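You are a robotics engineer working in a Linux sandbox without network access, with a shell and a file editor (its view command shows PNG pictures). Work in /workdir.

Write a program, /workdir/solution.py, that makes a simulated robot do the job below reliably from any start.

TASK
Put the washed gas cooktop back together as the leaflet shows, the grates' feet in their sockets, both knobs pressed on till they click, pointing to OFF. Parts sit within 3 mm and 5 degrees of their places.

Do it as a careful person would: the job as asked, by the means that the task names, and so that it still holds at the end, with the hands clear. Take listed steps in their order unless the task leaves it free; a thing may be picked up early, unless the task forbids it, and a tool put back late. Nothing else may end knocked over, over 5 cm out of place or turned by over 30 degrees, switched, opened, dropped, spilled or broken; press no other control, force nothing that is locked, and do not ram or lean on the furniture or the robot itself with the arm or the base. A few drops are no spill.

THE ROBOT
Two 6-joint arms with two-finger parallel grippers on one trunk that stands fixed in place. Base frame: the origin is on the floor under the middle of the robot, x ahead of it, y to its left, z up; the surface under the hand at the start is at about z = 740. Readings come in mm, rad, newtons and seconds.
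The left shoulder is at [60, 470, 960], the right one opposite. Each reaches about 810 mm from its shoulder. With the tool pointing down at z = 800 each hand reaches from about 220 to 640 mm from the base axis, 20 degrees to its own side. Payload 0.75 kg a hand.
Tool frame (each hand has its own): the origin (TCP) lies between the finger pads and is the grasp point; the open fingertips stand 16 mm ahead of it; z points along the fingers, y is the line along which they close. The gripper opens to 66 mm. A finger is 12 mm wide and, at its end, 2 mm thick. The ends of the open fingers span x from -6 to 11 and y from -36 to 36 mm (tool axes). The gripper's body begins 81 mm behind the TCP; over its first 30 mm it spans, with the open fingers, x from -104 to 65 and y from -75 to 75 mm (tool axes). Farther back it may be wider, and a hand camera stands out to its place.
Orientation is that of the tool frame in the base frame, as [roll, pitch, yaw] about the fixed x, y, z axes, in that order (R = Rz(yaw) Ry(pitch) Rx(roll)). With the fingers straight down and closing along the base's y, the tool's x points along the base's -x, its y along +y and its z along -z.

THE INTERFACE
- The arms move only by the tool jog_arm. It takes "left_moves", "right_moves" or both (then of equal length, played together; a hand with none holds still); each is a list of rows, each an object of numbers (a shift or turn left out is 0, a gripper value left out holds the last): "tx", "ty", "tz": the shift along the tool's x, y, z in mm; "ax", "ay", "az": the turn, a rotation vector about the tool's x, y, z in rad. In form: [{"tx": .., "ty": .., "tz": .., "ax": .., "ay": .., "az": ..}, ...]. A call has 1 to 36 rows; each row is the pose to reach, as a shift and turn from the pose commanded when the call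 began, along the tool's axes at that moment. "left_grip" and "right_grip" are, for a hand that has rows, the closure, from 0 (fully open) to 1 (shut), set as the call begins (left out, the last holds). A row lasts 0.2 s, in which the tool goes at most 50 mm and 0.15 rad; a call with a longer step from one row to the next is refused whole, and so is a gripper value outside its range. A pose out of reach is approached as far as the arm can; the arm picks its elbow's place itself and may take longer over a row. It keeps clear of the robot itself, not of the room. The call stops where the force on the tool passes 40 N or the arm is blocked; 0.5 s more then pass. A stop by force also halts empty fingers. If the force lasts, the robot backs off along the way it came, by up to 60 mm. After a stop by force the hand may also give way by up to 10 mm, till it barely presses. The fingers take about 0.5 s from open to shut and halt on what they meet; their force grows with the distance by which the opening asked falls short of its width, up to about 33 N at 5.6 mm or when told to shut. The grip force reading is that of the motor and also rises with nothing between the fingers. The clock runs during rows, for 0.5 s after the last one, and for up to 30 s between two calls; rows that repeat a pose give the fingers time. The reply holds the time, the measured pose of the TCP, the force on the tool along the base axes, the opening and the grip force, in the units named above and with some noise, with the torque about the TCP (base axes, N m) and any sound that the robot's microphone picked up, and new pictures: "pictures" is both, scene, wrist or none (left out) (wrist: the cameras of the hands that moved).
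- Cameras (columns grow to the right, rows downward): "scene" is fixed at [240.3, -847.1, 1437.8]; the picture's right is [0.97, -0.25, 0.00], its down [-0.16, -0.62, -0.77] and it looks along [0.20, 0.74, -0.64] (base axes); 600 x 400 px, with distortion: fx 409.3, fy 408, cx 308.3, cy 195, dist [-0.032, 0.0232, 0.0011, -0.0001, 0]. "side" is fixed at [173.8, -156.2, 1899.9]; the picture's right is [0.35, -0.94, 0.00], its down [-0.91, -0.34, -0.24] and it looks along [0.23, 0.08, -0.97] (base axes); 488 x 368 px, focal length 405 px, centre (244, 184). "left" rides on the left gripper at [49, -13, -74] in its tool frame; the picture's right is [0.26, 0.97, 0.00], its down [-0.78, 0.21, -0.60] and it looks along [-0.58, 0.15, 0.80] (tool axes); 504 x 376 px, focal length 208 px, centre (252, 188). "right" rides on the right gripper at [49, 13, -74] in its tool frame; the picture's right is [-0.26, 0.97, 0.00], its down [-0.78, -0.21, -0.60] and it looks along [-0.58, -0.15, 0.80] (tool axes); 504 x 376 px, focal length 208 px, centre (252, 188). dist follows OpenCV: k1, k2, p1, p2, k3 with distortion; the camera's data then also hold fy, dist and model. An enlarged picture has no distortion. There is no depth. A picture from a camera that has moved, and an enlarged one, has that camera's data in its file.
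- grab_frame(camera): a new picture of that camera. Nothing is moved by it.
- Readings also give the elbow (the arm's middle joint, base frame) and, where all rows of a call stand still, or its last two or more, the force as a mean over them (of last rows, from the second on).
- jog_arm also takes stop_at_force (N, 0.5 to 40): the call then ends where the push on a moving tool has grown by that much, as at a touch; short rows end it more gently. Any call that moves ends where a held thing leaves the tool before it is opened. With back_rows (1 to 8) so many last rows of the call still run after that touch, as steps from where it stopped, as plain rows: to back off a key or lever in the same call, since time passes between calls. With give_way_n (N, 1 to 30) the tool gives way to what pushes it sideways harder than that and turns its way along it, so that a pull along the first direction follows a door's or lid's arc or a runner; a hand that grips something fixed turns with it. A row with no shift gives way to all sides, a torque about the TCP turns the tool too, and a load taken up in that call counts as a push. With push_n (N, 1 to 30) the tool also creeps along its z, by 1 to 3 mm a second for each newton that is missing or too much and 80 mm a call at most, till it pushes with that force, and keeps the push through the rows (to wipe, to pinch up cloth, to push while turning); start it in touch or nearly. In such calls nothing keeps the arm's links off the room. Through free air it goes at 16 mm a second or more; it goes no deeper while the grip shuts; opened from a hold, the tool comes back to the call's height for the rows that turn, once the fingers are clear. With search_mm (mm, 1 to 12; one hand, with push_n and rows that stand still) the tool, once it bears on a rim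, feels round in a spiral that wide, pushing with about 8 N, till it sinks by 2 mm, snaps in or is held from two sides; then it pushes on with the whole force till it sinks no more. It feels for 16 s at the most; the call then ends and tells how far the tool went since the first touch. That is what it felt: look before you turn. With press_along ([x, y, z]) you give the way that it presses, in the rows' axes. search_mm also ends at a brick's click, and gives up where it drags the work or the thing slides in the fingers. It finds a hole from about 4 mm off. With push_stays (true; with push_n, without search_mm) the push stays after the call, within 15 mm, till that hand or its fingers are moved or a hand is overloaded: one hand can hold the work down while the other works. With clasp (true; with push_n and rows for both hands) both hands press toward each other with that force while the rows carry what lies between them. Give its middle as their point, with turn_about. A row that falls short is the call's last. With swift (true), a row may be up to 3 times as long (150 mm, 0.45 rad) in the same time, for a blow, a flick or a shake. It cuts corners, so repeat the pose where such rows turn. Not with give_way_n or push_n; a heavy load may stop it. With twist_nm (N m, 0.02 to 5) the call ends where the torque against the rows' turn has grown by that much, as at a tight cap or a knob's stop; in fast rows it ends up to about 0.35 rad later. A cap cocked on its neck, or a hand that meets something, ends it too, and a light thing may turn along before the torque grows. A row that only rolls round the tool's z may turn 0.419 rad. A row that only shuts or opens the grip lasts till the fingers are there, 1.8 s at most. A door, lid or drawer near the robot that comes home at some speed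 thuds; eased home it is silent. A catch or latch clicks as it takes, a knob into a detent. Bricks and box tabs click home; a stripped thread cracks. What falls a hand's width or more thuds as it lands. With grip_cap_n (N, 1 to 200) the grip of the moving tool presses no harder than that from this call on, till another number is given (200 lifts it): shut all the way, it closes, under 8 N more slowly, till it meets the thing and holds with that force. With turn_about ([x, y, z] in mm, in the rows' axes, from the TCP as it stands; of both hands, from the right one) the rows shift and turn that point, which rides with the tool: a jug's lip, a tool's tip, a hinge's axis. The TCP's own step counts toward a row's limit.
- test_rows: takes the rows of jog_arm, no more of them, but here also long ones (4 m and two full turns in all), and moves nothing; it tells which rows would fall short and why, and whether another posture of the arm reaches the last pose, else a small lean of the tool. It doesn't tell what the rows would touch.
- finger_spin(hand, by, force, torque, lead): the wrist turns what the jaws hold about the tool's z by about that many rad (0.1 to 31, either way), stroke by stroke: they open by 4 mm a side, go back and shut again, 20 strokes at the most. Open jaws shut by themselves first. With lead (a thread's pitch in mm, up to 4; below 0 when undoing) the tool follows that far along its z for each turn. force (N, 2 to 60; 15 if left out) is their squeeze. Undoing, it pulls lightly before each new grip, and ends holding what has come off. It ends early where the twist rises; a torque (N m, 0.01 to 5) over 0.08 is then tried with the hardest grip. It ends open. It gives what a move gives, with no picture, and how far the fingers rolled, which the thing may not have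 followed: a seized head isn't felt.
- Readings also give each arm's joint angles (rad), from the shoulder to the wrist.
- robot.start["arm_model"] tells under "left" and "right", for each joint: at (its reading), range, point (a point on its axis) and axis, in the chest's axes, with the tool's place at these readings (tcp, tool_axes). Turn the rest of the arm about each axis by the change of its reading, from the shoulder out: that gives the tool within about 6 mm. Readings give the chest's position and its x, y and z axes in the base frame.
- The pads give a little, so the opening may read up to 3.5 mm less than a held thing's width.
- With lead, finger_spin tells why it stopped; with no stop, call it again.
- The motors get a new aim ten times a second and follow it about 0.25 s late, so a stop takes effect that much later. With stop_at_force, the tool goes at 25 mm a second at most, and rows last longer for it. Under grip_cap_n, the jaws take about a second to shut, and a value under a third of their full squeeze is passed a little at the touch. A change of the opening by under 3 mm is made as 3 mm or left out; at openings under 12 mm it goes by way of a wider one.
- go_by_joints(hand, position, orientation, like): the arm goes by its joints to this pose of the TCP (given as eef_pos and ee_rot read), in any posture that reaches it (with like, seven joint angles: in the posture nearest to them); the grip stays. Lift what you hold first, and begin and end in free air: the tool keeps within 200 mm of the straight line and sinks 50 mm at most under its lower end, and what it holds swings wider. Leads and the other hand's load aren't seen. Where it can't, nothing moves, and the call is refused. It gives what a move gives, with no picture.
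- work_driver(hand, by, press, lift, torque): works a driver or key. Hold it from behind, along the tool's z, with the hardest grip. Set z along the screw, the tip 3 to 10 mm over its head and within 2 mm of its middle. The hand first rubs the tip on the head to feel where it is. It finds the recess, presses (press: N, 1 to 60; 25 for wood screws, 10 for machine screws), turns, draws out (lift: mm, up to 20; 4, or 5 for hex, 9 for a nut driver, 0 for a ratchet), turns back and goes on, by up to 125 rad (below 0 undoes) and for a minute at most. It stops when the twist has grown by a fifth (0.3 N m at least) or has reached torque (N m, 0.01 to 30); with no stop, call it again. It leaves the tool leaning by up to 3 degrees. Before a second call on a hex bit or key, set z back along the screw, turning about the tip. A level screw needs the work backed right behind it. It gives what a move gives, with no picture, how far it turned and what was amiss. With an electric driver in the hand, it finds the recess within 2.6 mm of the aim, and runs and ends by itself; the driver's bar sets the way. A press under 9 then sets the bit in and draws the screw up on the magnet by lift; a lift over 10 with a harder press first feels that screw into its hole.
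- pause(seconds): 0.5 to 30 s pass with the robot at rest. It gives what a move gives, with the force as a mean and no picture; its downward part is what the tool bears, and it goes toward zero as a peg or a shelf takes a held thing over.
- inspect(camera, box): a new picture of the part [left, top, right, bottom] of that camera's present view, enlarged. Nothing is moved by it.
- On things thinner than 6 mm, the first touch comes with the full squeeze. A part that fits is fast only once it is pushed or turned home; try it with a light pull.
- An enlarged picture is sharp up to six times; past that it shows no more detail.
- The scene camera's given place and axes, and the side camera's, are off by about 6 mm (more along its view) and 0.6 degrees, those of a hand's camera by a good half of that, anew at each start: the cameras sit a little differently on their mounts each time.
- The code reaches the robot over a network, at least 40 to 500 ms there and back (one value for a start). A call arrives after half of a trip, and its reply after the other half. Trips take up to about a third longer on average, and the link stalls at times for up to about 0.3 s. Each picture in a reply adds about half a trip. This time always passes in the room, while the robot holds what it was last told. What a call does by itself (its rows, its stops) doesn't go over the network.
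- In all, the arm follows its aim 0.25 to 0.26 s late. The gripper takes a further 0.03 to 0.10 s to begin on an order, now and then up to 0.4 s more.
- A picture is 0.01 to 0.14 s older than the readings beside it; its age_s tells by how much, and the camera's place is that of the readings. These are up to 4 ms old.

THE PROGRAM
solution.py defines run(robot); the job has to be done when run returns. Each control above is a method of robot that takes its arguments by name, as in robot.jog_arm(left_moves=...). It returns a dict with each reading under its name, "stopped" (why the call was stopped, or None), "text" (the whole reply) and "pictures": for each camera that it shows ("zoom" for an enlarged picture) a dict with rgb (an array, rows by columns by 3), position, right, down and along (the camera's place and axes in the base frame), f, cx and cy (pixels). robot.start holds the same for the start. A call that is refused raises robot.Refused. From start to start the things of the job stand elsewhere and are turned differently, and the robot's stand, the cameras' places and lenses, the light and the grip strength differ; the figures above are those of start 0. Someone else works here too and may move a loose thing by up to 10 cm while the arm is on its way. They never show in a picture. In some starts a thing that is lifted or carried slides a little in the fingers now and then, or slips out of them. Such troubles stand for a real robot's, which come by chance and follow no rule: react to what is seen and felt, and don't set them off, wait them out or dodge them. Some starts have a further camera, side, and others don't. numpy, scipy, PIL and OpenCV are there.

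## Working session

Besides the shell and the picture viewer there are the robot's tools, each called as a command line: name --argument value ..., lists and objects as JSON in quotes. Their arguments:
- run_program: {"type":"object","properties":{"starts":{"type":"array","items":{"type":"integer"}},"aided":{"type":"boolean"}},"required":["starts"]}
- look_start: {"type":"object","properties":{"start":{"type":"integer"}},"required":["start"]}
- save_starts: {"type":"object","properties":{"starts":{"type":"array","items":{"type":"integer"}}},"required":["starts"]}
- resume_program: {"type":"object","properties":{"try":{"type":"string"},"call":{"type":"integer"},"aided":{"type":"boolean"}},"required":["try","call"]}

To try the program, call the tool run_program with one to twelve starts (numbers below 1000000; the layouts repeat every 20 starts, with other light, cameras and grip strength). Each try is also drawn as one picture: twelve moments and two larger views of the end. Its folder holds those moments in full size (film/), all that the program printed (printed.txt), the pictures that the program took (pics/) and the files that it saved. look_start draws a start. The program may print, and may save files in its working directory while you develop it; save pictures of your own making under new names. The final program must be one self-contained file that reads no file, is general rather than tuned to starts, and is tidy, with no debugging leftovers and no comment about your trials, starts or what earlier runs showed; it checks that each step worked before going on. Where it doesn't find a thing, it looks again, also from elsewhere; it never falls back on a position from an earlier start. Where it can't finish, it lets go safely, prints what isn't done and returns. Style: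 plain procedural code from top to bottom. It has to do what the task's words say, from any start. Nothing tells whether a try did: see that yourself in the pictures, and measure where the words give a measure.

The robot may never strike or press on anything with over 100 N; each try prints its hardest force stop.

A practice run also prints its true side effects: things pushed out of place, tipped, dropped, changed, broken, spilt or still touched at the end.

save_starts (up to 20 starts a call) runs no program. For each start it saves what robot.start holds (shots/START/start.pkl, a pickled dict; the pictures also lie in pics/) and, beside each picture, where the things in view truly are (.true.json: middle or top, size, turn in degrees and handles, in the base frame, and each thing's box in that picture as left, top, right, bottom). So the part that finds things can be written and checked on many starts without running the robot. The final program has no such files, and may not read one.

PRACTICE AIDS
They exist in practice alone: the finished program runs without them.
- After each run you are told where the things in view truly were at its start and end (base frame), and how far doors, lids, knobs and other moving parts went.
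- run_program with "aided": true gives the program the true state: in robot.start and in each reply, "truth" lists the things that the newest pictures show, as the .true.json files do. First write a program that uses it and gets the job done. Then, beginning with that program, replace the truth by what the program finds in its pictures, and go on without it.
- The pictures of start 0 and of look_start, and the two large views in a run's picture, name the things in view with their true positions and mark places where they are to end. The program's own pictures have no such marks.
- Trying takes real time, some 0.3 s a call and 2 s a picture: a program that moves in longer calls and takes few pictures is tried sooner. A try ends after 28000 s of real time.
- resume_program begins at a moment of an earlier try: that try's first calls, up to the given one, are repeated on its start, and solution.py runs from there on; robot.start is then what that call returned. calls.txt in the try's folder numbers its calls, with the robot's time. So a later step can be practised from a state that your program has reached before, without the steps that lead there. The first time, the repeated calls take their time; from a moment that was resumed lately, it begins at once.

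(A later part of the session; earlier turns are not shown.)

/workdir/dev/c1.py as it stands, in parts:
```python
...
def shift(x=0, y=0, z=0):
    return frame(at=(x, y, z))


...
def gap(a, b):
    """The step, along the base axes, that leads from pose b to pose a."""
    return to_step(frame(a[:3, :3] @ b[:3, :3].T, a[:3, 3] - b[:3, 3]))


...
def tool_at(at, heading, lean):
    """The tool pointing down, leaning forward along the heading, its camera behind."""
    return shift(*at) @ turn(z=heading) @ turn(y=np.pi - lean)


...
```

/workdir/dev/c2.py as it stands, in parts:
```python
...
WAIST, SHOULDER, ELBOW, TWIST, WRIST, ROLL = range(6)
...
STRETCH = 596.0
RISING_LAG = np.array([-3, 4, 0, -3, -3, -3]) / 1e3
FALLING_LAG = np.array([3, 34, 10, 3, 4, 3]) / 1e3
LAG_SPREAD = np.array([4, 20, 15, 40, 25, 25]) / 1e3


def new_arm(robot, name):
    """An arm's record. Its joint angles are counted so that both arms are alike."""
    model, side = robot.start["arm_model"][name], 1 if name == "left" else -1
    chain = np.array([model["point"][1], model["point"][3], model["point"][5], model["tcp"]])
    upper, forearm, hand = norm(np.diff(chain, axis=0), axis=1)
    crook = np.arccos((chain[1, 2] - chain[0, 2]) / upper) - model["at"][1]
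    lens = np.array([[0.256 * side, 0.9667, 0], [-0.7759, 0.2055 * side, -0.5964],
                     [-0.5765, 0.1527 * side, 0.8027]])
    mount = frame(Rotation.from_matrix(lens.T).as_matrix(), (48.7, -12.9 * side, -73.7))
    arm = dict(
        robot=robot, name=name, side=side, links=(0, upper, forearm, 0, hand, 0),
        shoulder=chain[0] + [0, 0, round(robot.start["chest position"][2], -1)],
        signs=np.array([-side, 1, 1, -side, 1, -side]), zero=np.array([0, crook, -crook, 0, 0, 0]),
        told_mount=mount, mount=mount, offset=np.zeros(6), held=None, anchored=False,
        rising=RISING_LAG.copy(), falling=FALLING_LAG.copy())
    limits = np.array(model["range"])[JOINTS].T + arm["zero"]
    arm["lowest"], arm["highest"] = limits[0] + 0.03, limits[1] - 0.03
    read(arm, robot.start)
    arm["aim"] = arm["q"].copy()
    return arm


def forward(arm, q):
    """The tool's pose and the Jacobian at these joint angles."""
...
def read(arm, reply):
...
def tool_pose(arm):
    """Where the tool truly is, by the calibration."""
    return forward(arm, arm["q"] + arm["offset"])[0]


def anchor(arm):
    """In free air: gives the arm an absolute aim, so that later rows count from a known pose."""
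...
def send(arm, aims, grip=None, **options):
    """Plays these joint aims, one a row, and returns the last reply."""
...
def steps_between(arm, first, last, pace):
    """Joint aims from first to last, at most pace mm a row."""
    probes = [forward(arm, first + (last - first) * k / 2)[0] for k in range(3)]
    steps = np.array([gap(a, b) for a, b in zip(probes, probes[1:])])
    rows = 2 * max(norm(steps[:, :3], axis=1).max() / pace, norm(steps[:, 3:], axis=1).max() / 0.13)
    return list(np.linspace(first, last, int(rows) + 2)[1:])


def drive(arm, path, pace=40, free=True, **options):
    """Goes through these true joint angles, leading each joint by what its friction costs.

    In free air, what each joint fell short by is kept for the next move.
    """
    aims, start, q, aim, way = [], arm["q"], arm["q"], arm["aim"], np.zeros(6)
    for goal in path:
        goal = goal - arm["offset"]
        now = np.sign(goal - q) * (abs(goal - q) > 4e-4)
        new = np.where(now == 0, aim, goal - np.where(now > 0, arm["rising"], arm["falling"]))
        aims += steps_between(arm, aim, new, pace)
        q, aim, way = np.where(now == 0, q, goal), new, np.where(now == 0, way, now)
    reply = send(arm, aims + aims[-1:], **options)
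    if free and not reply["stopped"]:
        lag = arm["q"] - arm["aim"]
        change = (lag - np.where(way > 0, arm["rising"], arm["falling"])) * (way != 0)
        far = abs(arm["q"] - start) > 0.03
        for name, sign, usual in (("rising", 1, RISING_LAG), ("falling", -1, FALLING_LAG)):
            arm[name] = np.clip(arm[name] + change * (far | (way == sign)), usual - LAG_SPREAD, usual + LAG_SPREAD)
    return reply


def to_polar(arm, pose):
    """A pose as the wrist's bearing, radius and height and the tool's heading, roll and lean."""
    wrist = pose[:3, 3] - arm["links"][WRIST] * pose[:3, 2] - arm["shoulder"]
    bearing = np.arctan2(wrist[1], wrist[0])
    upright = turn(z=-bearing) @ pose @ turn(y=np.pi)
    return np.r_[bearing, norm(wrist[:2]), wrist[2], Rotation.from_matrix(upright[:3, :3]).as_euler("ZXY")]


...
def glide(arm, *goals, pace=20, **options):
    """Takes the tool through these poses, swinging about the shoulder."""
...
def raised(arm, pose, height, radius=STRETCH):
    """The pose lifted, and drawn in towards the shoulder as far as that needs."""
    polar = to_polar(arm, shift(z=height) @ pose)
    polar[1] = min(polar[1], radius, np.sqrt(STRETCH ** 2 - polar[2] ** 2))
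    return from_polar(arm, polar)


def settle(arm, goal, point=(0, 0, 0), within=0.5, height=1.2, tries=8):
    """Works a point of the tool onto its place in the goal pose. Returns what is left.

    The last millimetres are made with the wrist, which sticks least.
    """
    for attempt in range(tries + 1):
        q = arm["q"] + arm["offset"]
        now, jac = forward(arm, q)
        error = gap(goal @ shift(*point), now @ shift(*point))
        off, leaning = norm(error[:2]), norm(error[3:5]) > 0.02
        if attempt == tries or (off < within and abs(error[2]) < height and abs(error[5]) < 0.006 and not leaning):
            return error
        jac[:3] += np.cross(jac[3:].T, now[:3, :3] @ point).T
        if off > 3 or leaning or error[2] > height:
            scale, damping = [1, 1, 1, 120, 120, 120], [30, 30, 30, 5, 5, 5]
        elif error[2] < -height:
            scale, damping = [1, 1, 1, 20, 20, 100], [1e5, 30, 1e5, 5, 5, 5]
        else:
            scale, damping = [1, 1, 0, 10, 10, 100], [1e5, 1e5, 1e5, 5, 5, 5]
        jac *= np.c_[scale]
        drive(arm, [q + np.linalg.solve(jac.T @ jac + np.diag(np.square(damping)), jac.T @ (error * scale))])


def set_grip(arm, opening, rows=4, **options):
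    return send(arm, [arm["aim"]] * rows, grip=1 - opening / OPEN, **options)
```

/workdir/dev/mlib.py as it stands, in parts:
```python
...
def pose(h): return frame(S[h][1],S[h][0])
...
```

```bash
cd /workdir; head -52 runs/010_start0/printed.txt
```

```text
hold [  -0.1   -0.7    2.7    0.0   -1.9   -0.1] [  -6.2   25.8  -22.6    4.2   15.4   -8.6]
hold [   0.0    1.2   -1.6   -0.0    2.4    0.1] [  -6.2   27.0  -24.2    4.2   17.8   -8.5]
hold [   0.0   -0.3    2.0    0.0   -1.6    0.0] [  -6.1   26.6  -22.2    4.2   16.2   -8.5]
hold10 [   0.1    1.9   -1.3   -0.0    1.3    0.2] [  -6.0   28.6  -23.5    4.2   17.5   -8.3]
hold10 [  -0.1    0.0    1.5    0.1    0.5   -0.2] [  -6.2   28.6  -22.1    4.3   18.0   -8.5]
q5+2 [  -0.1   -0.0    0.8    1.5   -0.8    1.0] [  -6.2   28.6  -21.3    5.8   15.2   -7.4]
q5+2 [   0.9   -0.0    5.8   -2.2   -4.8    0.8] [  -5.4   28.6  -15.4    3.7    8.4   -6.6]
q5+2 [   2.8   -0.6    4.5   -1.4   -0.0    4.2] [  -2.6   28.0  -10.9    2.3    6.4   -2.3]
q5+2 [  -0.3    1.0    1.0    0.5   -0.1   -1.5] [  -2.9   29.0   -9.9    2.9    4.4   -3.8]
q5+2 [   0.3   -0.1   11.6   -0.3   -6.5    1.3] [  -2.6   28.9    1.7    2.6   -4.2   -2.5]
q5+2 [   0.1    0.4   -0.9   -0.0    2.4    0.1] [  -2.6   29.3    0.9    2.6   -3.7   -2.4]
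q5+2 [  -0.1   -0.1    1.9    0.5    0.3   -1.3] [  -2.7   29.2    2.7    3.0   -5.4   -3.7]
q5+2 [   0.0   -0.7    1.9    0.1    3.8    0.1] [  -2.6   28.5    4.6    3.1   -3.6   -3.6]
q5+2 [   0.0    0.2   -0.5   -0.0    1.3    0.1] [  -2.6   28.6    4.1    3.1   -4.3   -3.5]
q5+2 [   0.3   -0.5    0.5   -0.1    2.0    0.3] [  -2.3   28.1    4.7    3.0   -4.3   -3.2]
q5+2 [   0.1    1.4   -2.6   -0.0    3.2    0.2] [  -2.2   29.5    2.0    3.0   -3.1   -3.0]
q5+2 [   0.1   -1.2    2.2   -0.3    4.0    1.2] [  -2.1   28.3    4.2    2.7   -1.1   -1.7]
q5+2 [  -0.0   -0.1   -0.2   -0.0    0.3    0.0] [  -2.1   28.2    4.1    2.7   -2.8   -1.7]
q5+2 [   0.1    0.8   -2.0    0.8    8.1   -2.0] [  -2.1   29.0    2.1    3.5    3.4   -3.7]
el-3 [  -0.1   -0.4    0.5    0.0   -0.0   -0.1] [  -2.2   27.1    5.5    3.5    1.9   -3.8]
el-3 [   0.1    0.2   -1.0   -0.0    0.8    0.1] [  -2.1   25.8    7.5    3.5    1.2   -3.7]
el-3 [   0.1   -0.7    1.1   -0.1   -2.3    0.0] [  -2.0   23.5   11.6    3.4   -2.7   -3.7]
el-3 [  -0.1    0.2   -0.7    0.0    0.5   -0.2] [  -2.2   22.2   14.0    3.5   -3.7   -3.8]
el-3 [   0.1   -0.3   -2.2   -0.1    2.5    0.2] [  -2.0   20.4   14.8    3.4   -2.7   -3.6]
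el-3 [  -0.0   -1.2    1.6   -0.0   -2.4   -0.1] [  -2.1   17.7   19.4    3.4   -6.6   -3.7]
el-3 [  -0.1    1.4   -4.6    0.0    3.2   -0.1] [  -2.2   17.6   17.8    3.4   -4.9   -3.8]
el-3 [   0.1    0.0   -0.5   -0.0   -0.5    0.1] [  -2.1   16.1   20.3    3.4   -6.9   -3.7]
el-3 [   0.5   -0.1   -6.2   -0.3    4.3    0.6] [  -1.7   14.5   17.1    3.1   -4.2   -3.1]
el-3 [   0.1    1.2   -8.2   -0.1    5.0    0.3] [  -1.5   14.2   11.9    3.0   -0.7   -2.8]
el-3 [   0.1    0.2   -1.1   -0.0    0.8    0.1] [  -1.4   13.0   13.8    2.9   -1.3   -2.7]
el-3 [   0.1    0.8   -2.2   -0.0    1.4    0.1] [  -1.4   12.3   14.6    2.9   -1.5   -2.6]
el-3 [   0.1   -1.0   -6.0   -0.1    4.0    0.2] [  -1.3    9.8   11.6    2.7    1.1   -2.4]
el-3 [  -0.0    0.6   -1.4    0.0    0.8   -0.0] [  -1.4    8.9   13.1    2.7    0.4   -2.5]
hold [   0.0    0.1    0.2    0.0   -0.3   -0.0] [  -1.4    9.0   13.3    2.7    0.1   -2.5]
hold [   0.1    0.5   -0.5   -0.0    0.0    0.1] [  -1.3    9.4   12.8    2.7    0.2   -2.4]
w+1 [   0.0    0.1    0.2    0.0   -0.3   -0.0] [  -2.3    9.5   13.0    2.7   -0.1   -2.4]
w+1 [   0.1   -0.2    0.7   -0.0   -0.5    0.2] [  -3.1    9.3   13.7    2.7   -0.6   -2.2]
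w+1 [   1.6    0.7   -0.7    0.2    1.9    2.5] [  -2.5   10.0   13.0    2.9    1.3    0.2]
w+1 [   0.1    0.3   -0.9   -0.0    0.6    0.1] [  -3.4   10.3   12.2    2.8    1.9    0.4]
w+1 [   1.9   -0.7    0.7   -0.7   -2.0    2.1] [  -2.5    9.6   12.9    2.1   -0.1    2.4]
w+1 [   1.3    0.9   -2.1   -0.4    3.1    1.5] [  -2.1   10.5   10.8    1.7    3.0    4.0]
w+1 [   0.0    0.2    0.4    0.0   -0.5   -0.0] [  -3.1   10.6   11.2    1.7    2.5    4.0]
w+1 [   0.5   -0.4    2.1    1.5   -7.5   -5.2] [  -3.6   10.2   13.3    3.2   -5.1   -1.2]
w+1 [   0.8    0.3   -0.3    0.9    1.9    0.4] [  -3.9   10.5   13.0    4.1   -3.1   -0.8]
w+1 [   0.4   -0.2    0.4   -0.9   -0.2   -0.2] [  -4.5   10.3   13.4    3.2   -3.3   -1.0]
w+1 [   0.4    0.5   -0.6   -0.9    0.2   -0.2] [  -5.1   10.8   12.8    2.3   -3.1   -1.2]
w+1 [   1.8    0.7   -0.6   -0.3   -0.1    0.9] [  -4.3   11.5   12.2    2.0   -3.2   -0.3]
w+1 [   0.0    0.2   -0.1    0.7   -0.1   -2.2] [  -5.3   11.7   12.1    2.7   -3.3   -2.5]
w+1 [   1.4   -0.8    0.9   -0.5   -0.0    1.5] [  -4.9   10.9   13.0    2.2   -3.4   -1.0]
sh+3 [   2.4    0.7    0.7    0.2   -1.4   -0.7] [  -2.6    8.6   13.7    2.5   -4.8   -1.7]
sh+3 [  -0.0    1.5    2.1    0.4   -1.7   -1.2] [  -2.6    7.1   15.8    2.9   -6.5   -2.9]
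sh+3 [   0.1    0.1    0.1   -0.1   -3.2    0.0] [  -2.5    4.2   15.9    2.8   -9.7   -2.8]
```

```bash
cd /workdir; cat > dev/e7.py <<'EOF'


import pickle
np.set_printoptions(precision=1,suppress=True,linewidth=220,formatter={'float':lambda x:'%6.1f'%x})
def run(robot):
    arms=[new_arm(robot,h) for h in('left','right')]
    for a in arms[::-1]:
        glide(a,tool_at((300,a['side']*480,1100),0,0),pace=35)
    anchor(a)
    glide(a,tool_at((560,110,1000),-.63,.35))
    glide(a,tool_at((560,110,900),-.63,.35))
    def step(tag,dq,n=1,wig=0,amp=8):
        q0=a['q'].copy();g=a['aim']+np.array(dq)/1e3
        send(a,list(np.linspace(a['aim'],g,n+1)[1:])+[g+np.array([0,0,0,0,0,amp/1e3*(k%2==0)]) for k in range(wig)])
        print('%-8s'%tag,(a['q']-q0)*1e3,(a['q']-a['aim'])*1e3)
    step('hold',np.zeros(6))
    for k in range(4): step('wig2',np.zeros(6),1,2)
    for amp,w in ((8,0),(8,2),(8,6),(15,6),(15,12)):
      for k in range(2):
        step('+40 %d %d'%(amp,w),[10,-10,40,0,-30,0],1,w,amp)
        step('-40 %d %d'%(amp,w),[-10,10,-40,0,30,0],1,w,amp)
    for k in range(8): step('el+4',[1,0,4,0,-4,0],1,6,15)
EOF
cat dev/c1.py dev/c2.py dev/e7.py > solution.py
```

```text
(no output)
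```

run_program --starts '[0]' --aided true

```text
start 0: the program ran to its end; ended at 78 s after 38 calls; force stops 0; side effects: none; picture: runs/011_start0/film.png
truly, at the start (base frame, mm): gas cooktop middle [512.0, -2.0, 782.0], turned -89.0 degrees; drip bowl middle [353.0, 293.0, 750.0], turned 105.0 degrees; large burner head middle [318.0, -143.0, 753.0], turned 168.0 degrees; large burner cap middle [293.0, 59.0, 747.0], turned 57.0 degrees; pan grate middle [652.0, 339.0, 768.0], turned 66.0 degrees; drip bowl middle [374.0, -361.0, 750.0], turned -105.0 degrees; small burner head middle [328.0, 161.0, 753.0], turned -77.0 degrees; small burner cap middle [249.0, -58.0, 747.0], turned 134.0 degrees; pan grate middle [615.0, -345.0, 768.0], turned 165.0 degrees; burner knob middle [520.0, 501.0, 753.0], turned 80.0 degrees; burner knob middle [420.0, -483.0, 753.0], turned 20.0 degrees
truly, at the end (base frame, mm): gas cooktop middle [512.0, -2.0, 782.0], turned -89.0 degrees; drip bowl middle [353.0, 293.0, 750.0], turned 105.0 degrees; large burner head middle [318.0, -143.0, 753.0], turned 168.0 degrees; large burner cap middle [293.0, 59.0, 747.0], turned 57.0 degrees; pan grate middle [652.0, 339.0, 768.0], turned 66.0 degrees; drip bowl middle [374.0, -361.0, 750.0], turned -105.0 degrees; small burner head middle [328.0, 161.0, 753.0], turned -77.0 degrees; small burner cap middle [249.0, -58.0, 747.0], turned 134.0 degrees; pan grate middle [615.0, -345.0, 768.0], turned 165.0 degrees; burner knob middle [520.0, 501.0, 753.0], turned 80.0 degrees; burner knob middle [420.0, -483.0, 753.0], turned 20.0 degrees; leaflet middle [824.0, -2.0, 873.0], turned -89.0 degrees
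19.2    8.1  -20.0   -3.9] [  -2.2   39.5   -4.1    2.6    7.9   -0.2]
-40 8 0  [  -3.9   -1.1  -24.4   -2.3   23.5    0.7] [   4.0   28.3   11.5    0.3    1.4    0.5]
+40 8 2  [   5.6   -0.4   24.9    0.0  -26.5    0.0] [  -0.5   38.0   -3.6    0.3    4.9    0.5]
-40 8 2  [  -8.9   -0.4  -26.7   -0.3   25.1    0.6] [   0.6   27.6    9.7   -0.0   -0.0    1.2]
+40 8 2  [   5.1    0.9   25.0    3.4  -22.0   -1.1] [  -4.4   38.5   -5.3    3.4    8.0    0.1]
-40 8 2  [  -1.4   -1.2  -16.1   -3.9   17.4    2.8] [   4.2   27.3   18.6   -0.5   -4.7    2.9]
+40 8 6  [   4.6   -0.1   32.3    0.5  -32.1   -1.1] [  -1.1   37.1   10.9    0.0   -6.7    1.8]
-40 8 6  [  -7.6   -0.6  -34.9    1.4   33.4    1.2] [   1.2   26.6   16.0    1.4   -3.4    2.9]
+40 8 6  [   7.3   -0.8   24.3   -3.7  -23.3   -0.1] [  -1.5   35.7    0.3   -2.4    3.3    2.8]
-40 8 6  [  -6.7   -1.0  -37.2    3.9   29.1   -1.3] [   1.8   24.7    3.1    1.6    2.4    1.6]
+40 15 6 [   7.4    1.2   46.0   -4.9  -38.2    4.2] [  -0.8   35.9    9.1   -3.3   -5.8    5.7]
-40 15 6 [  -8.0   -1.8  -34.5    2.7   34.4   -2.8] [   1.2   24.1   14.6   -0.6   -1.4    2.9]
+40 15 6 [  10.8    1.0   31.0   -1.4  -28.1    4.8] [   1.9   35.1    5.6   -2.0    0.6    7.8]
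-40 15 6 [ -11.2   -0.2  -34.1    4.2   29.4   -7.6] [   0.7   24.8   11.5    2.2   -0.1    0.2]
+40 15 12 [   8.8   -0.7   36.4   -2.6  -34.7    2.4] [  -0.5   34.1    7.9   -0.4   -4.7    2.6]
-40 15 12 [  -8.4   -1.7  -41.6   -1.5   38.4    0.9] [   1.1   22.4    6.3   -1.9    3.6    3.5]
+40 15 12 [   8.1    1.9   45.7    1.8  -34.6   -1.2] [  -0.8   34.3   11.9   -0.1   -1.0    2.3]
-40 15 12 [  -7.8   -1.8  -42.0    1.2   32.8    3.9] [   1.4   22.4    9.9    1.1    1.8    6.1]
el+4     [  -0.1    0.5    1.3    0.7   -8.8   -2.5] [   0.4   22.9    7.2    1.8   -3.0    3.6]
el+4     [  -0.1    0.9    0.6    2.0    0.6   -5.8] [  -0.8   23.8    3.8    3.8    1.6   -2.2]
el+4     [   0.5   -0.4    5.1   -2.1   -8.6    3.2] [  -1.3   23.4    4.9    1.7   -3.1    1.1]
el+4     [   2.0   -0.5    8.5   -1.8   -4.1    5.6] [  -0.2   22.9    9.4   -0.1   -3.2    6.7]
el+4     [   2.0   -1.4    3.0    1.9   -1.4   -5.7] [   0.8   21.4    8.4    1.8   -0.6    1.0]
el+4     [   0.2    0.2    0.5   -2.8   -2.6    2.5] [   0.0   21.6    4.9   -1.0    0.8    3.5]
el+4     [   0.5    0.8    5.2    1.1   -4.2    2.7] [  -0.5   22.4    6.1    0.1    0.6    6.2]
el+4     [   0.6    0.5   -0.5    1.0    1.1   -5.6] [  -0.9   22.9    1.6    1.1    5.7    0.6]
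```

```bash
cd /workdir; head -6 runs/011_start0/printed.txt
```

```text
hold     [   0.1   -0.1    1.1   -0.0   -1.1    0.1] [  -3.6   28.9  -22.5   -1.2   16.0   -2.1]
wig2     [   0.2    0.2    9.0    0.1   -4.2    0.2] [  -3.4   29.1  -13.5   -1.2   11.8   -1.9]
wig2     [  -0.2    0.4    9.6    0.7   -3.1    4.2] [  -3.6   29.4   -3.8   -0.5    8.7    2.3]
wig2     [   0.4   -0.9    5.2    1.4   -6.4    1.5] [  -3.1   28.5    1.4    0.9    2.3    3.8]
wig2     [   0.5    0.8    0.8   -0.1    0.4    0.5] [  -2.7   29.3    2.2    0.7    2.7    4.4]
+40 8 0  [  11.3   -0.2   39.3   -0.8  -34.0   -2.7] [  -1.4   39.1    1.5   -0.0   -1.3    1.7]
```

```bash
cd /workdir; python3 - <<'EOF'
s=open('dev/c2.py').read()
s=s.replace('''RISING_LAG = np.array([-3, 4, 0, -3, -3, -3]) / 1e3
FALLING_LAG = np.array([3, 34, 10, 3, 4, 3]) / 1e3
LAG_SPREAD = np.array([4, 20, 15, 40, 25, 25]) / 1e3
''','''SAG = np.array([0, 0.010, 0.006, 0, 0, 0])
WIG = [4, 0.01]
''')
s=s.replace('''anchored=False,
        rising=RISING_LAG.copy(), falling=FALLING_LAG.copy())''','''anchored=False)''')
a=s.index('def drive(');b=s.index('def to_polar')
s=s[:a]+'''def drive(arm, path, pace=40, **options):
    """Goes through these true joint angles, leading the shoulder by what its friction costs."""
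    aims, shoulder, aim = [], arm["q"][SHOULDER], arm["aim"]
    for goal in path:
        goal = goal - arm["offset"]
        new = goal - SAG
        if goal[SHOULDER] < shoulder:
            new[SHOULDER] -= 0.018 + 0.018 * np.sin(goal[SHOULDER])
        aims += steps_between(arm, aim, new, pace)
        shoulder, aim = goal[SHOULDER], new
    return send(arm, aims + aims[-1:], **options)


'''+s[b:]
a=s.index('def settle(');b=s.index('def set_grip')
s=s[:a]+'''def miss(arm, goal, point):
    return gap(goal @ shift(*point), tool_pose(arm) @ shift(*point))


def steer(arm, error, point, **options):
    """Makes one small step of a point of the tool.

    The shoulder, which sticks hard, is only ever lowered. Rocking the wrist a
    little makes the arm take up steps that are otherwise too small for it.
    """
    now, jac = forward(arm, arm["q"] + arm["offset"])
    jac[:3] += np.cross(jac[3:].T, now[:3, :3] @ point).T
    scale, damping = np.array([1, 1, 1, 60, 60, 150]), np.array([5.0, 25, 25, 3, 3, 3])
    jac *= scale[:, None]
    step = np.linalg.solve(jac.T @ jac + np.diag(damping ** 2), jac.T @ (error * scale))
    if step[SHOULDER] < 0:
        damping[SHOULDER] = 1e5
        step = np.linalg.solve(jac.T @ jac + np.diag(damping ** 2), jac.T @ (error * scale))
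    aim = arm["aim"] + step
    if step[SHOULDER] > 0.001:
        aim[SHOULDER] = max(aim[SHOULDER], arm["q"][SHOULDER] + step[SHOULDER] - 0.02)
    rocking = [aim + np.eye(6)[ROLL] * WIG[1] * (k % 2 == 0) for k in range(WIG[0])]
    return send(arm, steps_between(arm, arm["aim"], aim, 12) + rocking + [aim], **options)


def settle(arm, goal, point=(0, 0, 0), within=0.7, height=1.0, tries=10):
    """Works a point of the tool down onto its place in the goal pose. Returns what is left."""
    for _ in range(tries):
        error = miss(arm, goal, point)
        if norm(error[:2]) < within and abs(error[2]) < height and abs(error[5]) < 0.008:
            break
        steer(arm, error * 0.75, point)
    return miss(arm, goal, point)


'''+s[b:]
open('dev/c2.py','w').write(s)
EOF
cat > dev/e6.py <<'EOF'


import pickle
np.set_printoptions(precision=1,suppress=True,linewidth=200,formatter={'float':lambda x:'%5.1f'%x})
LOG=[]
def run(robot):
    arms=[new_arm(robot,h) for h in('left','right')]
    rng=np.random.default_rng(0)
    s0=globals()['send']
    def s(arm,aims,*x,**k):
        r=s0(arm,aims,*x,**k);h=arm['name']
        if r['stopped']: print('STOP',r['stopped'])
        LOG.append(dict(h=h,aims=aims,q=arm['q']));return r
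    globals()['send']=s
    for a in arms:
        glide(a,tool_at((300,a['side']*480,1100),0,0),pace=35);anchor(a)
    ST={}
    for a in arms:
      m=np.array([1,a['side'],1])
      for p,psi,th in (([560,110,900],-36,20),([590,10,900],-41,39),([350,300,850],-30,10),([330,50,850],-80,35),([540,150,900],0,25)):
        for w in ((0,0),(4,.01),(8,.006)):
            WIG[:]=w
            G=tool_at(np.array(p)*m+rng.normal(size=3)*3,np.radians(psi)*a['side'],np.radians(th));P=np.zeros(3)
            glide(a,raised(a,G,70,540),shift(z=30)@G,pace=30)
            ea=miss(a,shift(z=30)@G,P)[:3]
            steer(a,miss(a,shift(z=12)@G,P),P);e0=miss(a,shift(z=12)@G,P)[:3]
            n=len(LOG);e=settle(a,shift(z=6)@G);n1=len(LOG)-n
            es=[]
            for z in (3,0):
                steer(a,miss(a,shift(z=z)@G,P)*[.7,.7,1,.7,.7,.7],P);es.append(miss(a,shift(z=z)@G,P)[:3])
            print(p,w[0],ea,e0,n1,e[:3],np.degrees(norm(e[3:])).round(1),'|',*es)
            ST.setdefault(w,[]).append([n1,norm(e[:2]),*[norm(x[:2]) for x in es],es[1][2]])
        glide(a,raised(a,G,90))
      glide(a,tool_at((300,a['side']*480,1100),0,0),pace=35)
    print('\n'*30)
    for w in ST: print(w,np.sqrt((np.array(ST[w])**2).mean(0)),np.abs(ST[w]).max(0))
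EOF
cat dev/c1.py dev/c2.py dev/e6.py > solution.py
```

```text
(no output)
```

run_program --starts '[0]' --aided true

```text
start 0: the program ran to its end; ended at 551 s after 280 calls; force stops 0; side effects: none; picture: runs/012_start0/film.png
truly, at the start (base frame, mm): gas cooktop middle [512.0, -2.0, 782.0], turned -89.0 degrees; drip bowl middle [353.0, 293.0, 750.0], turned 105.0 degrees; large burner head middle [318.0, -143.0, 753.0], turned 168.0 degrees; large burner cap middle [293.0, 59.0, 747.0], turned 57.0 degrees; pan grate middle [652.0, 339.0, 768.0], turned 66.0 degrees; drip bowl middle [374.0, -361.0, 750.0], turned -105.0 degrees; small burner head middle [328.0, 161.0, 753.0], turned -77.0 degrees; small burner cap middle [249.0, -58.0, 747.0], turned 134.0 degrees; pan grate middle [615.0, -345.0, 768.0], turned 165.0 degrees; burner knob middle [520.0, 501.0, 753.0], turned 80.0 degrees; burner knob middle [420.0, -483.0, 753.0], turned 20.0 degrees
truly, at the end (base frame, mm): gas cooktop middle [512.0, -2.0, 782.0], turned -89.0 degrees; drip bowl middle [353.0, 293.0, 750.0], turned 105.0 degrees; large burner head middle [318.0, -143.0, 753.0], turned 168.0 degrees; large burner cap middle [293.0, 59.0, 747.0], turned 57.0 degrees; pan grate middle [652.0, 339.0, 768.0], turned 66.0 degrees; drip bowl middle [374.0, -361.0, 750.0], turned -105.0 degrees; small burner head middle [328.0, 161.0, 753.0], turned -77.0 degrees; small burner cap middle [249.0, -58.0, 747.0], turned 134.0 degrees; pan grate middle [615.0, -345.0, 768.0], turned 165.0 degrees; burner knob middle [520.0, 501.0, 753.0], turned 80.0 degrees; burner knob middle [420.0, -483.0, 753.0], turned 20.0 degrees
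] 0 [  0.4   2.3  -5.6] [ -1.1  -1.9   1.5] 2 [  0.3  -0.3   0.4] 0.4 | [ -0.7   1.2  -1.8] [  1.1  -0.3   1.7]
[540, 150, 900] 4 [ -0.3   3.1  -8.4] [  1.4  -1.3   3.5] 6 [ -0.4   0.1   0.3] 0.4 | [ -0.5   1.3  -2.8] [ -0.6   1.4  -2.3]
[540, 150, 900] 8 [ -1.9   0.8  -3.9] [  0.5  -0.8   0.4] 4 [  0.0  -0.7   0.9] 0.7 | [ -1.8   1.1  -2.4] [ -0.5   0.3  -0.9]
[560, 110, 900] 0 [  0.3   2.1  -2.9] [ -0.7   0.1   0.1] 2 [  0.4  -0.2   0.1] 0.5 | [  0.4  -0.4   0.6] [ -1.4  -1.6  -0.0]
[560, 110, 900] 4 [  2.7   0.1   2.2] [ -2.2  -1.5  -4.7] 2 [ -0.3  -0.1   0.9] 0.5 | [ -1.4  -0.3  -1.7] [  0.4   1.4   3.2]
[560, 110, 900] 8 [ -0.5   2.1  -3.9] [  0.1  -0.7   3.5] 5 [ -0.3  -0.1  -0.4] 0.9 | [ -1.2  -0.7  -3.5] [ -0.2  -0.0   1.9]
[590, 10, 900] 0 [ -0.4   1.9   1.7] [ -0.2  -1.0  -4.0] 6 [  0.1   0.6   0.7] 0.7 | [ -1.3  -0.1  -2.2] [ -2.1   0.2  -3.0]
[590, 10, 900] 4 [  2.5   0.0  -0.1] [ -1.0  -0.6   1.3] 5 [ -0.4   0.2   0.3] 0.9 | [ -1.7  -0.7  -4.8] [  0.4  -0.1   1.8]
[590, 10, 900] 8 [ -0.0   2.3   1.4] [  0.1  -1.7  -0.9] 2 [  0.6   0.2  -0.1] 0.8 | [ -0.2  -0.4   0.0] [  0.1   0.1   1.1]
[350, 300, 850] 0 [ -2.4  -1.1  -5.0] [  0.3   1.1  -1.0] 2 [  0.6  -0.2  -0.8] 0.1 | [  0.2  -0.2   0.3] [  0.5  -0.2   0.3]
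[350, 300, 850] 4 [ -3.6  -1.0  -5.2] [  2.2   1.4   1.6] 3 [ -0.1   0.2  -0.0] 0.1 | [ -1.2  -0.8  -1.1] [ -0.7  -0.6   0.3]
[350, 300, 850] 8 [ -4.1  -1.9  -5.2] [  1.8   1.5   0.3] 5 [  0.2  -0.2   0.6] 0.1 | [ -1.7  -0.2  -1.2] [ -1.8  -1.2  -1.8]
[330, 50, 850] 0 [ -4.0  -1.1  -4.9] [  0.8   2.3  -0.9] 6 [  0.4   0.2   1.0] 0.2 | [  0.2   0.1  -2.1] [ -0.1  -1.4  -1.3]
[330, 50, 850] 4 [ -1.6  -0.8  -3.2] [  1.3   0.9  -0.6] 2 [ -0.5   0.1  -1.0] 0.4 | [ -0.3   0.7  -0.2] [ -0.7  -0.5   0.4]
[330, 50, 850] 8 [ -0.2  -1.2  -5.1] [  0.0   0.0   1.1] 4 [  0.0   0.3   1.0] 0.4 | [ -0.1   0.7  -0.3] [ -0.2   0.3  -0.3]
[540, 150, 900] 0 [ -0.0  -3.0  -4.9] [  2.0   0.6  -0.3] 10 [ -1.9  -0.3  -1.2] 0.7 | [  0.3  -0.5   0.6] [  0.7  -0.6  -1.0]
[540, 150, 900] 4 [ -1.1  -0.9  -3.5] [  0.7  -0.5   0.2] 5 [  0.5  -0.4   0.8] 0.6 | [ -1.4  -2.6  -2.4] [  0.2  -0.2  -0.8]
[540, 150, 900] 8 [ -1.0  -1.9  -4.1] [  1.3   1.2   4.5] 1 [ -0.2  -0.1  -0.8] 0.3 | [  0.4   0.1  -0.9] [ -0.2   0.4  -0.2]































(0, 0) [  6.7   0.8   1.1   2.0   2.3] [ 10.0   1.9   2.2   4.6   5.3]
(4, 0.01) [  4.8   0.4   1.7   1.5   1.9] [  8.0   0.6   3.0   2.9   3.2]
(8, 0.006) [  4.5   0.5   1.1   1.0   1.2] [  6.0   0.7   2.1   2.2   1.9]
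```

```bash
cd /workdir; head -30 runs/012_start0/printed.txt
```

```text
[560, 110, 900] 0 [ -0.4   1.0  -3.2] [  0.2   1.0   0.3] 8 [ -0.6   0.0  -0.4] 0.4 | [ -1.4   1.7  -3.3] [  0.4   1.6  -2.5]
[560, 110, 900] 4 [ -0.4   0.7  -0.7] [  0.6   0.9   1.6] 1 [  0.1  -0.4  -0.9] 0.7 | [  0.3  -0.2   2.6] [  0.4  -1.0   2.7]
[560, 110, 900] 8 [  0.6   3.5  -0.0] [  0.1  -2.5   2.0] 6 [  0.4  -0.1  -0.8] 0.7 | [ -0.1   0.3   1.8] [ -0.2   0.4  -1.0]
[590, 10, 900] 0 [ -0.2  -0.3   5.2] [ -0.6   1.0  -4.7] 10 [ -0.6  -0.8  -0.2] 0.7 | [ -0.8  -0.6  -3.8] [ -0.2   0.7   1.0]
[590, 10, 900] 4 [  1.6  -0.7   4.5] [ -0.3   1.4  -1.8] 5 [  0.0   0.3   0.4] 0.6 | [ -1.3   0.4  -3.2] [ -1.0  -0.4   1.7]
[590, 10, 900] 8 [  3.3  -1.6   3.9] [ -1.7   2.4  -0.7] 6 [ -0.1   0.3  -0.4] 1.5 | [ -0.1  -0.0   1.6] [ -0.5  -0.2  -0.0]
[350, 300, 850] 0 [ -3.1   1.1  -3.2] [  0.1  -0.5  -0.7] 5 [  0.3  -0.4   0.4] 0.1 | [ -0.4  -0.4  -0.9] [ -1.6   0.8  -1.3]
[350, 300, 850] 4 [ -5.3   0.6  -4.5] [  2.4   0.0  -0.1] 8 [ -0.1  -0.4   0.2] 0.4 | [ -1.8   1.4  -1.9] [ -2.6   1.3  -1.7]
[350, 300, 850] 8 [ -2.6   1.8  -4.7] [  1.2  -1.0   1.2] 6 [  0.5   0.2  -0.0] 0.1 | [  0.0   0.2  -0.4] [ -1.1   0.9  -1.7]
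[330, 50, 850] 0 [ -3.2   1.1  -3.9] [ -0.4   0.0  -0.8] 9 [ -0.4   0.2   0.4] 0.2 | [ -0.5   1.3  -3.3] [ -3.5   3.0  -5.3]
[330, 50, 850] 4 [ -3.2   1.5  -6.7] [ -0.2  -1.5   1.4] 6 [  0.1  -0.2   0.9] 0.4 | [ -1.7  -0.0  -2.2] [ -1.6   1.4  -2.3]
[330, 50, 850] 8 [ -1.7   2.5  -3.5] [  1.2  -1.5   0.7] 2 [ -0.4  -0.4   0.2] 0.3 | [ -0.1  -1.3   1.5] [ -0.1  -1.1  -1.2]
[540, 150, 900] 0 [  0.4   2.3  -5.6] [ -1.1  -1.9   1.5] 2 [  0.3  -0.3   0.4] 0.4 | [ -0.7   1.2  -1.8] [  1.1  -0.3   1.7]
[540, 150, 900] 4 [ -0.3   3.1  -8.4] [  1.4  -1.3   3.5] 6 [ -0.4   0.1   0.3] 0.4 | [ -0.5   1.3  -2.8] [ -0.6   1.4  -2.3]
[540, 150, 900] 8 [ -1.9   0.8  -3.9] [  0.5  -0.8   0.4] 4 [  0.0  -0.7   0.9] 0.7 | [ -1.8   1.1  -2.4] [ -0.5   0.3  -0.9]
[560, 110, 900] 0 [  0.3   2.1  -2.9] [ -0.7   0.1   0.1] 2 [  0.4  -0.2   0.1] 0.5 | [  0.4  -0.4   0.6] [ -1.4  -1.6  -0.0]
[560, 110, 900] 4 [  2.7   0.1   2.2] [ -2.2  -1.5  -4.7] 2 [ -0.3  -0.1   0.9] 0.5 | [ -1.4  -0.3  -1.7] [  0.4   1.4   3.2]
[560, 110, 900] 8 [ -0.5   2.1  -3.9] [  0.1  -0.7   3.5] 5 [ -0.3  -0.1  -0.4] 0.9 | [ -1.2  -0.7  -3.5] [ -0.2  -0.0   1.9]
[590, 10, 900] 0 [ -0.4   1.9   1.7] [ -0.2  -1.0  -4.0] 6 [  0.1   0.6   0.7] 0.7 | [ -1.3  -0.1  -2.2] [ -2.1   0.2  -3.0]
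[590, 10, 900] 4 [  2.5   0.0  -0.1] [ -1.0  -0.6   1.3] 5 [ -0.4   0.2   0.3] 0.9 | [ -1.7  -0.7  -4.8] [  0.4  -0.1   1.8]
[590, 10, 900] 8 [ -0.0   2.3   1.4] [  0.1  -1.7  -0.9] 2 [  0.6   0.2  -0.1] 0.8 | [ -0.2  -0.4   0.0] [  0.1   0.1   1.1]
[350, 300, 850] 0 [ -2.4  -1.1  -5.0] [  0.3   1.1  -1.0] 2 [  0.6  -0.2  -0.8] 0.1 | [  0.2  -0.2   0.3] [  0.5  -0.2   0.3]
[350, 300, 850] 4 [ -3.6  -1.0  -5.2] [  2.2   1.4   1.6] 3 [ -0.1   0.2  -0.0] 0.1 | [ -1.2  -0.8  -1.1] [ -0.7  -0.6   0.3]
[350, 300, 850] 8 [ -4.1  -1.9  -5.2] [  1.8   1.5   0.3] 5 [  0.2  -0.2   0.6] 0.1 | [ -1.7  -0.2  -1.2] [ -1.8  -1.2  -1.8]
[330, 50, 850] 0 [ -4.0  -1.1  -4.9] [  0.8   2.3  -0.9] 6 [  0.4   0.2   1.0] 0.2 | [  0.2   0.1  -2.1] [ -0.1  -1.4  -1.3]
[330, 50, 850] 4 [ -1.6  -0.8  -3.2] [  1.3   0.9  -0.6] 2 [ -0.5   0.1  -1.0] 0.4 | [ -0.3   0.7  -0.2] [ -0.7  -0.5   0.4]
[330, 50, 850] 8 [ -0.2  -1.2  -5.1] [  0.0   0.0   1.1] 4 [  0.0   0.3   1.0] 0.4 | [ -0.1   0.7  -0.3] [ -0.2   0.3  -0.3]
[540, 150, 900] 0 [ -0.0  -3.0  -4.9] [  2.0   0.6  -0.3] 10 [ -1.9  -0.3  -1.2] 0.7 | [  0.3  -0.5   0.6] [  0.7  -0.6  -1.0]
[540, 150, 900] 4 [ -1.1  -0.9  -3.5] [  0.7  -0.5   0.2] 5 [  0.5  -0.4   0.8] 0.6 | [ -1.4  -2.6  -2.4] [  0.2  -0.2  -0.8]
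[540, 150, 900] 8 [ -1.0  -1.9  -4.1] [  1.3   1.2   4.5] 1 [ -0.2  -0.1  -0.8] 0.3 | [  0.4   0.1  -0.9] [ -0.2   0.4  -0.2]
```

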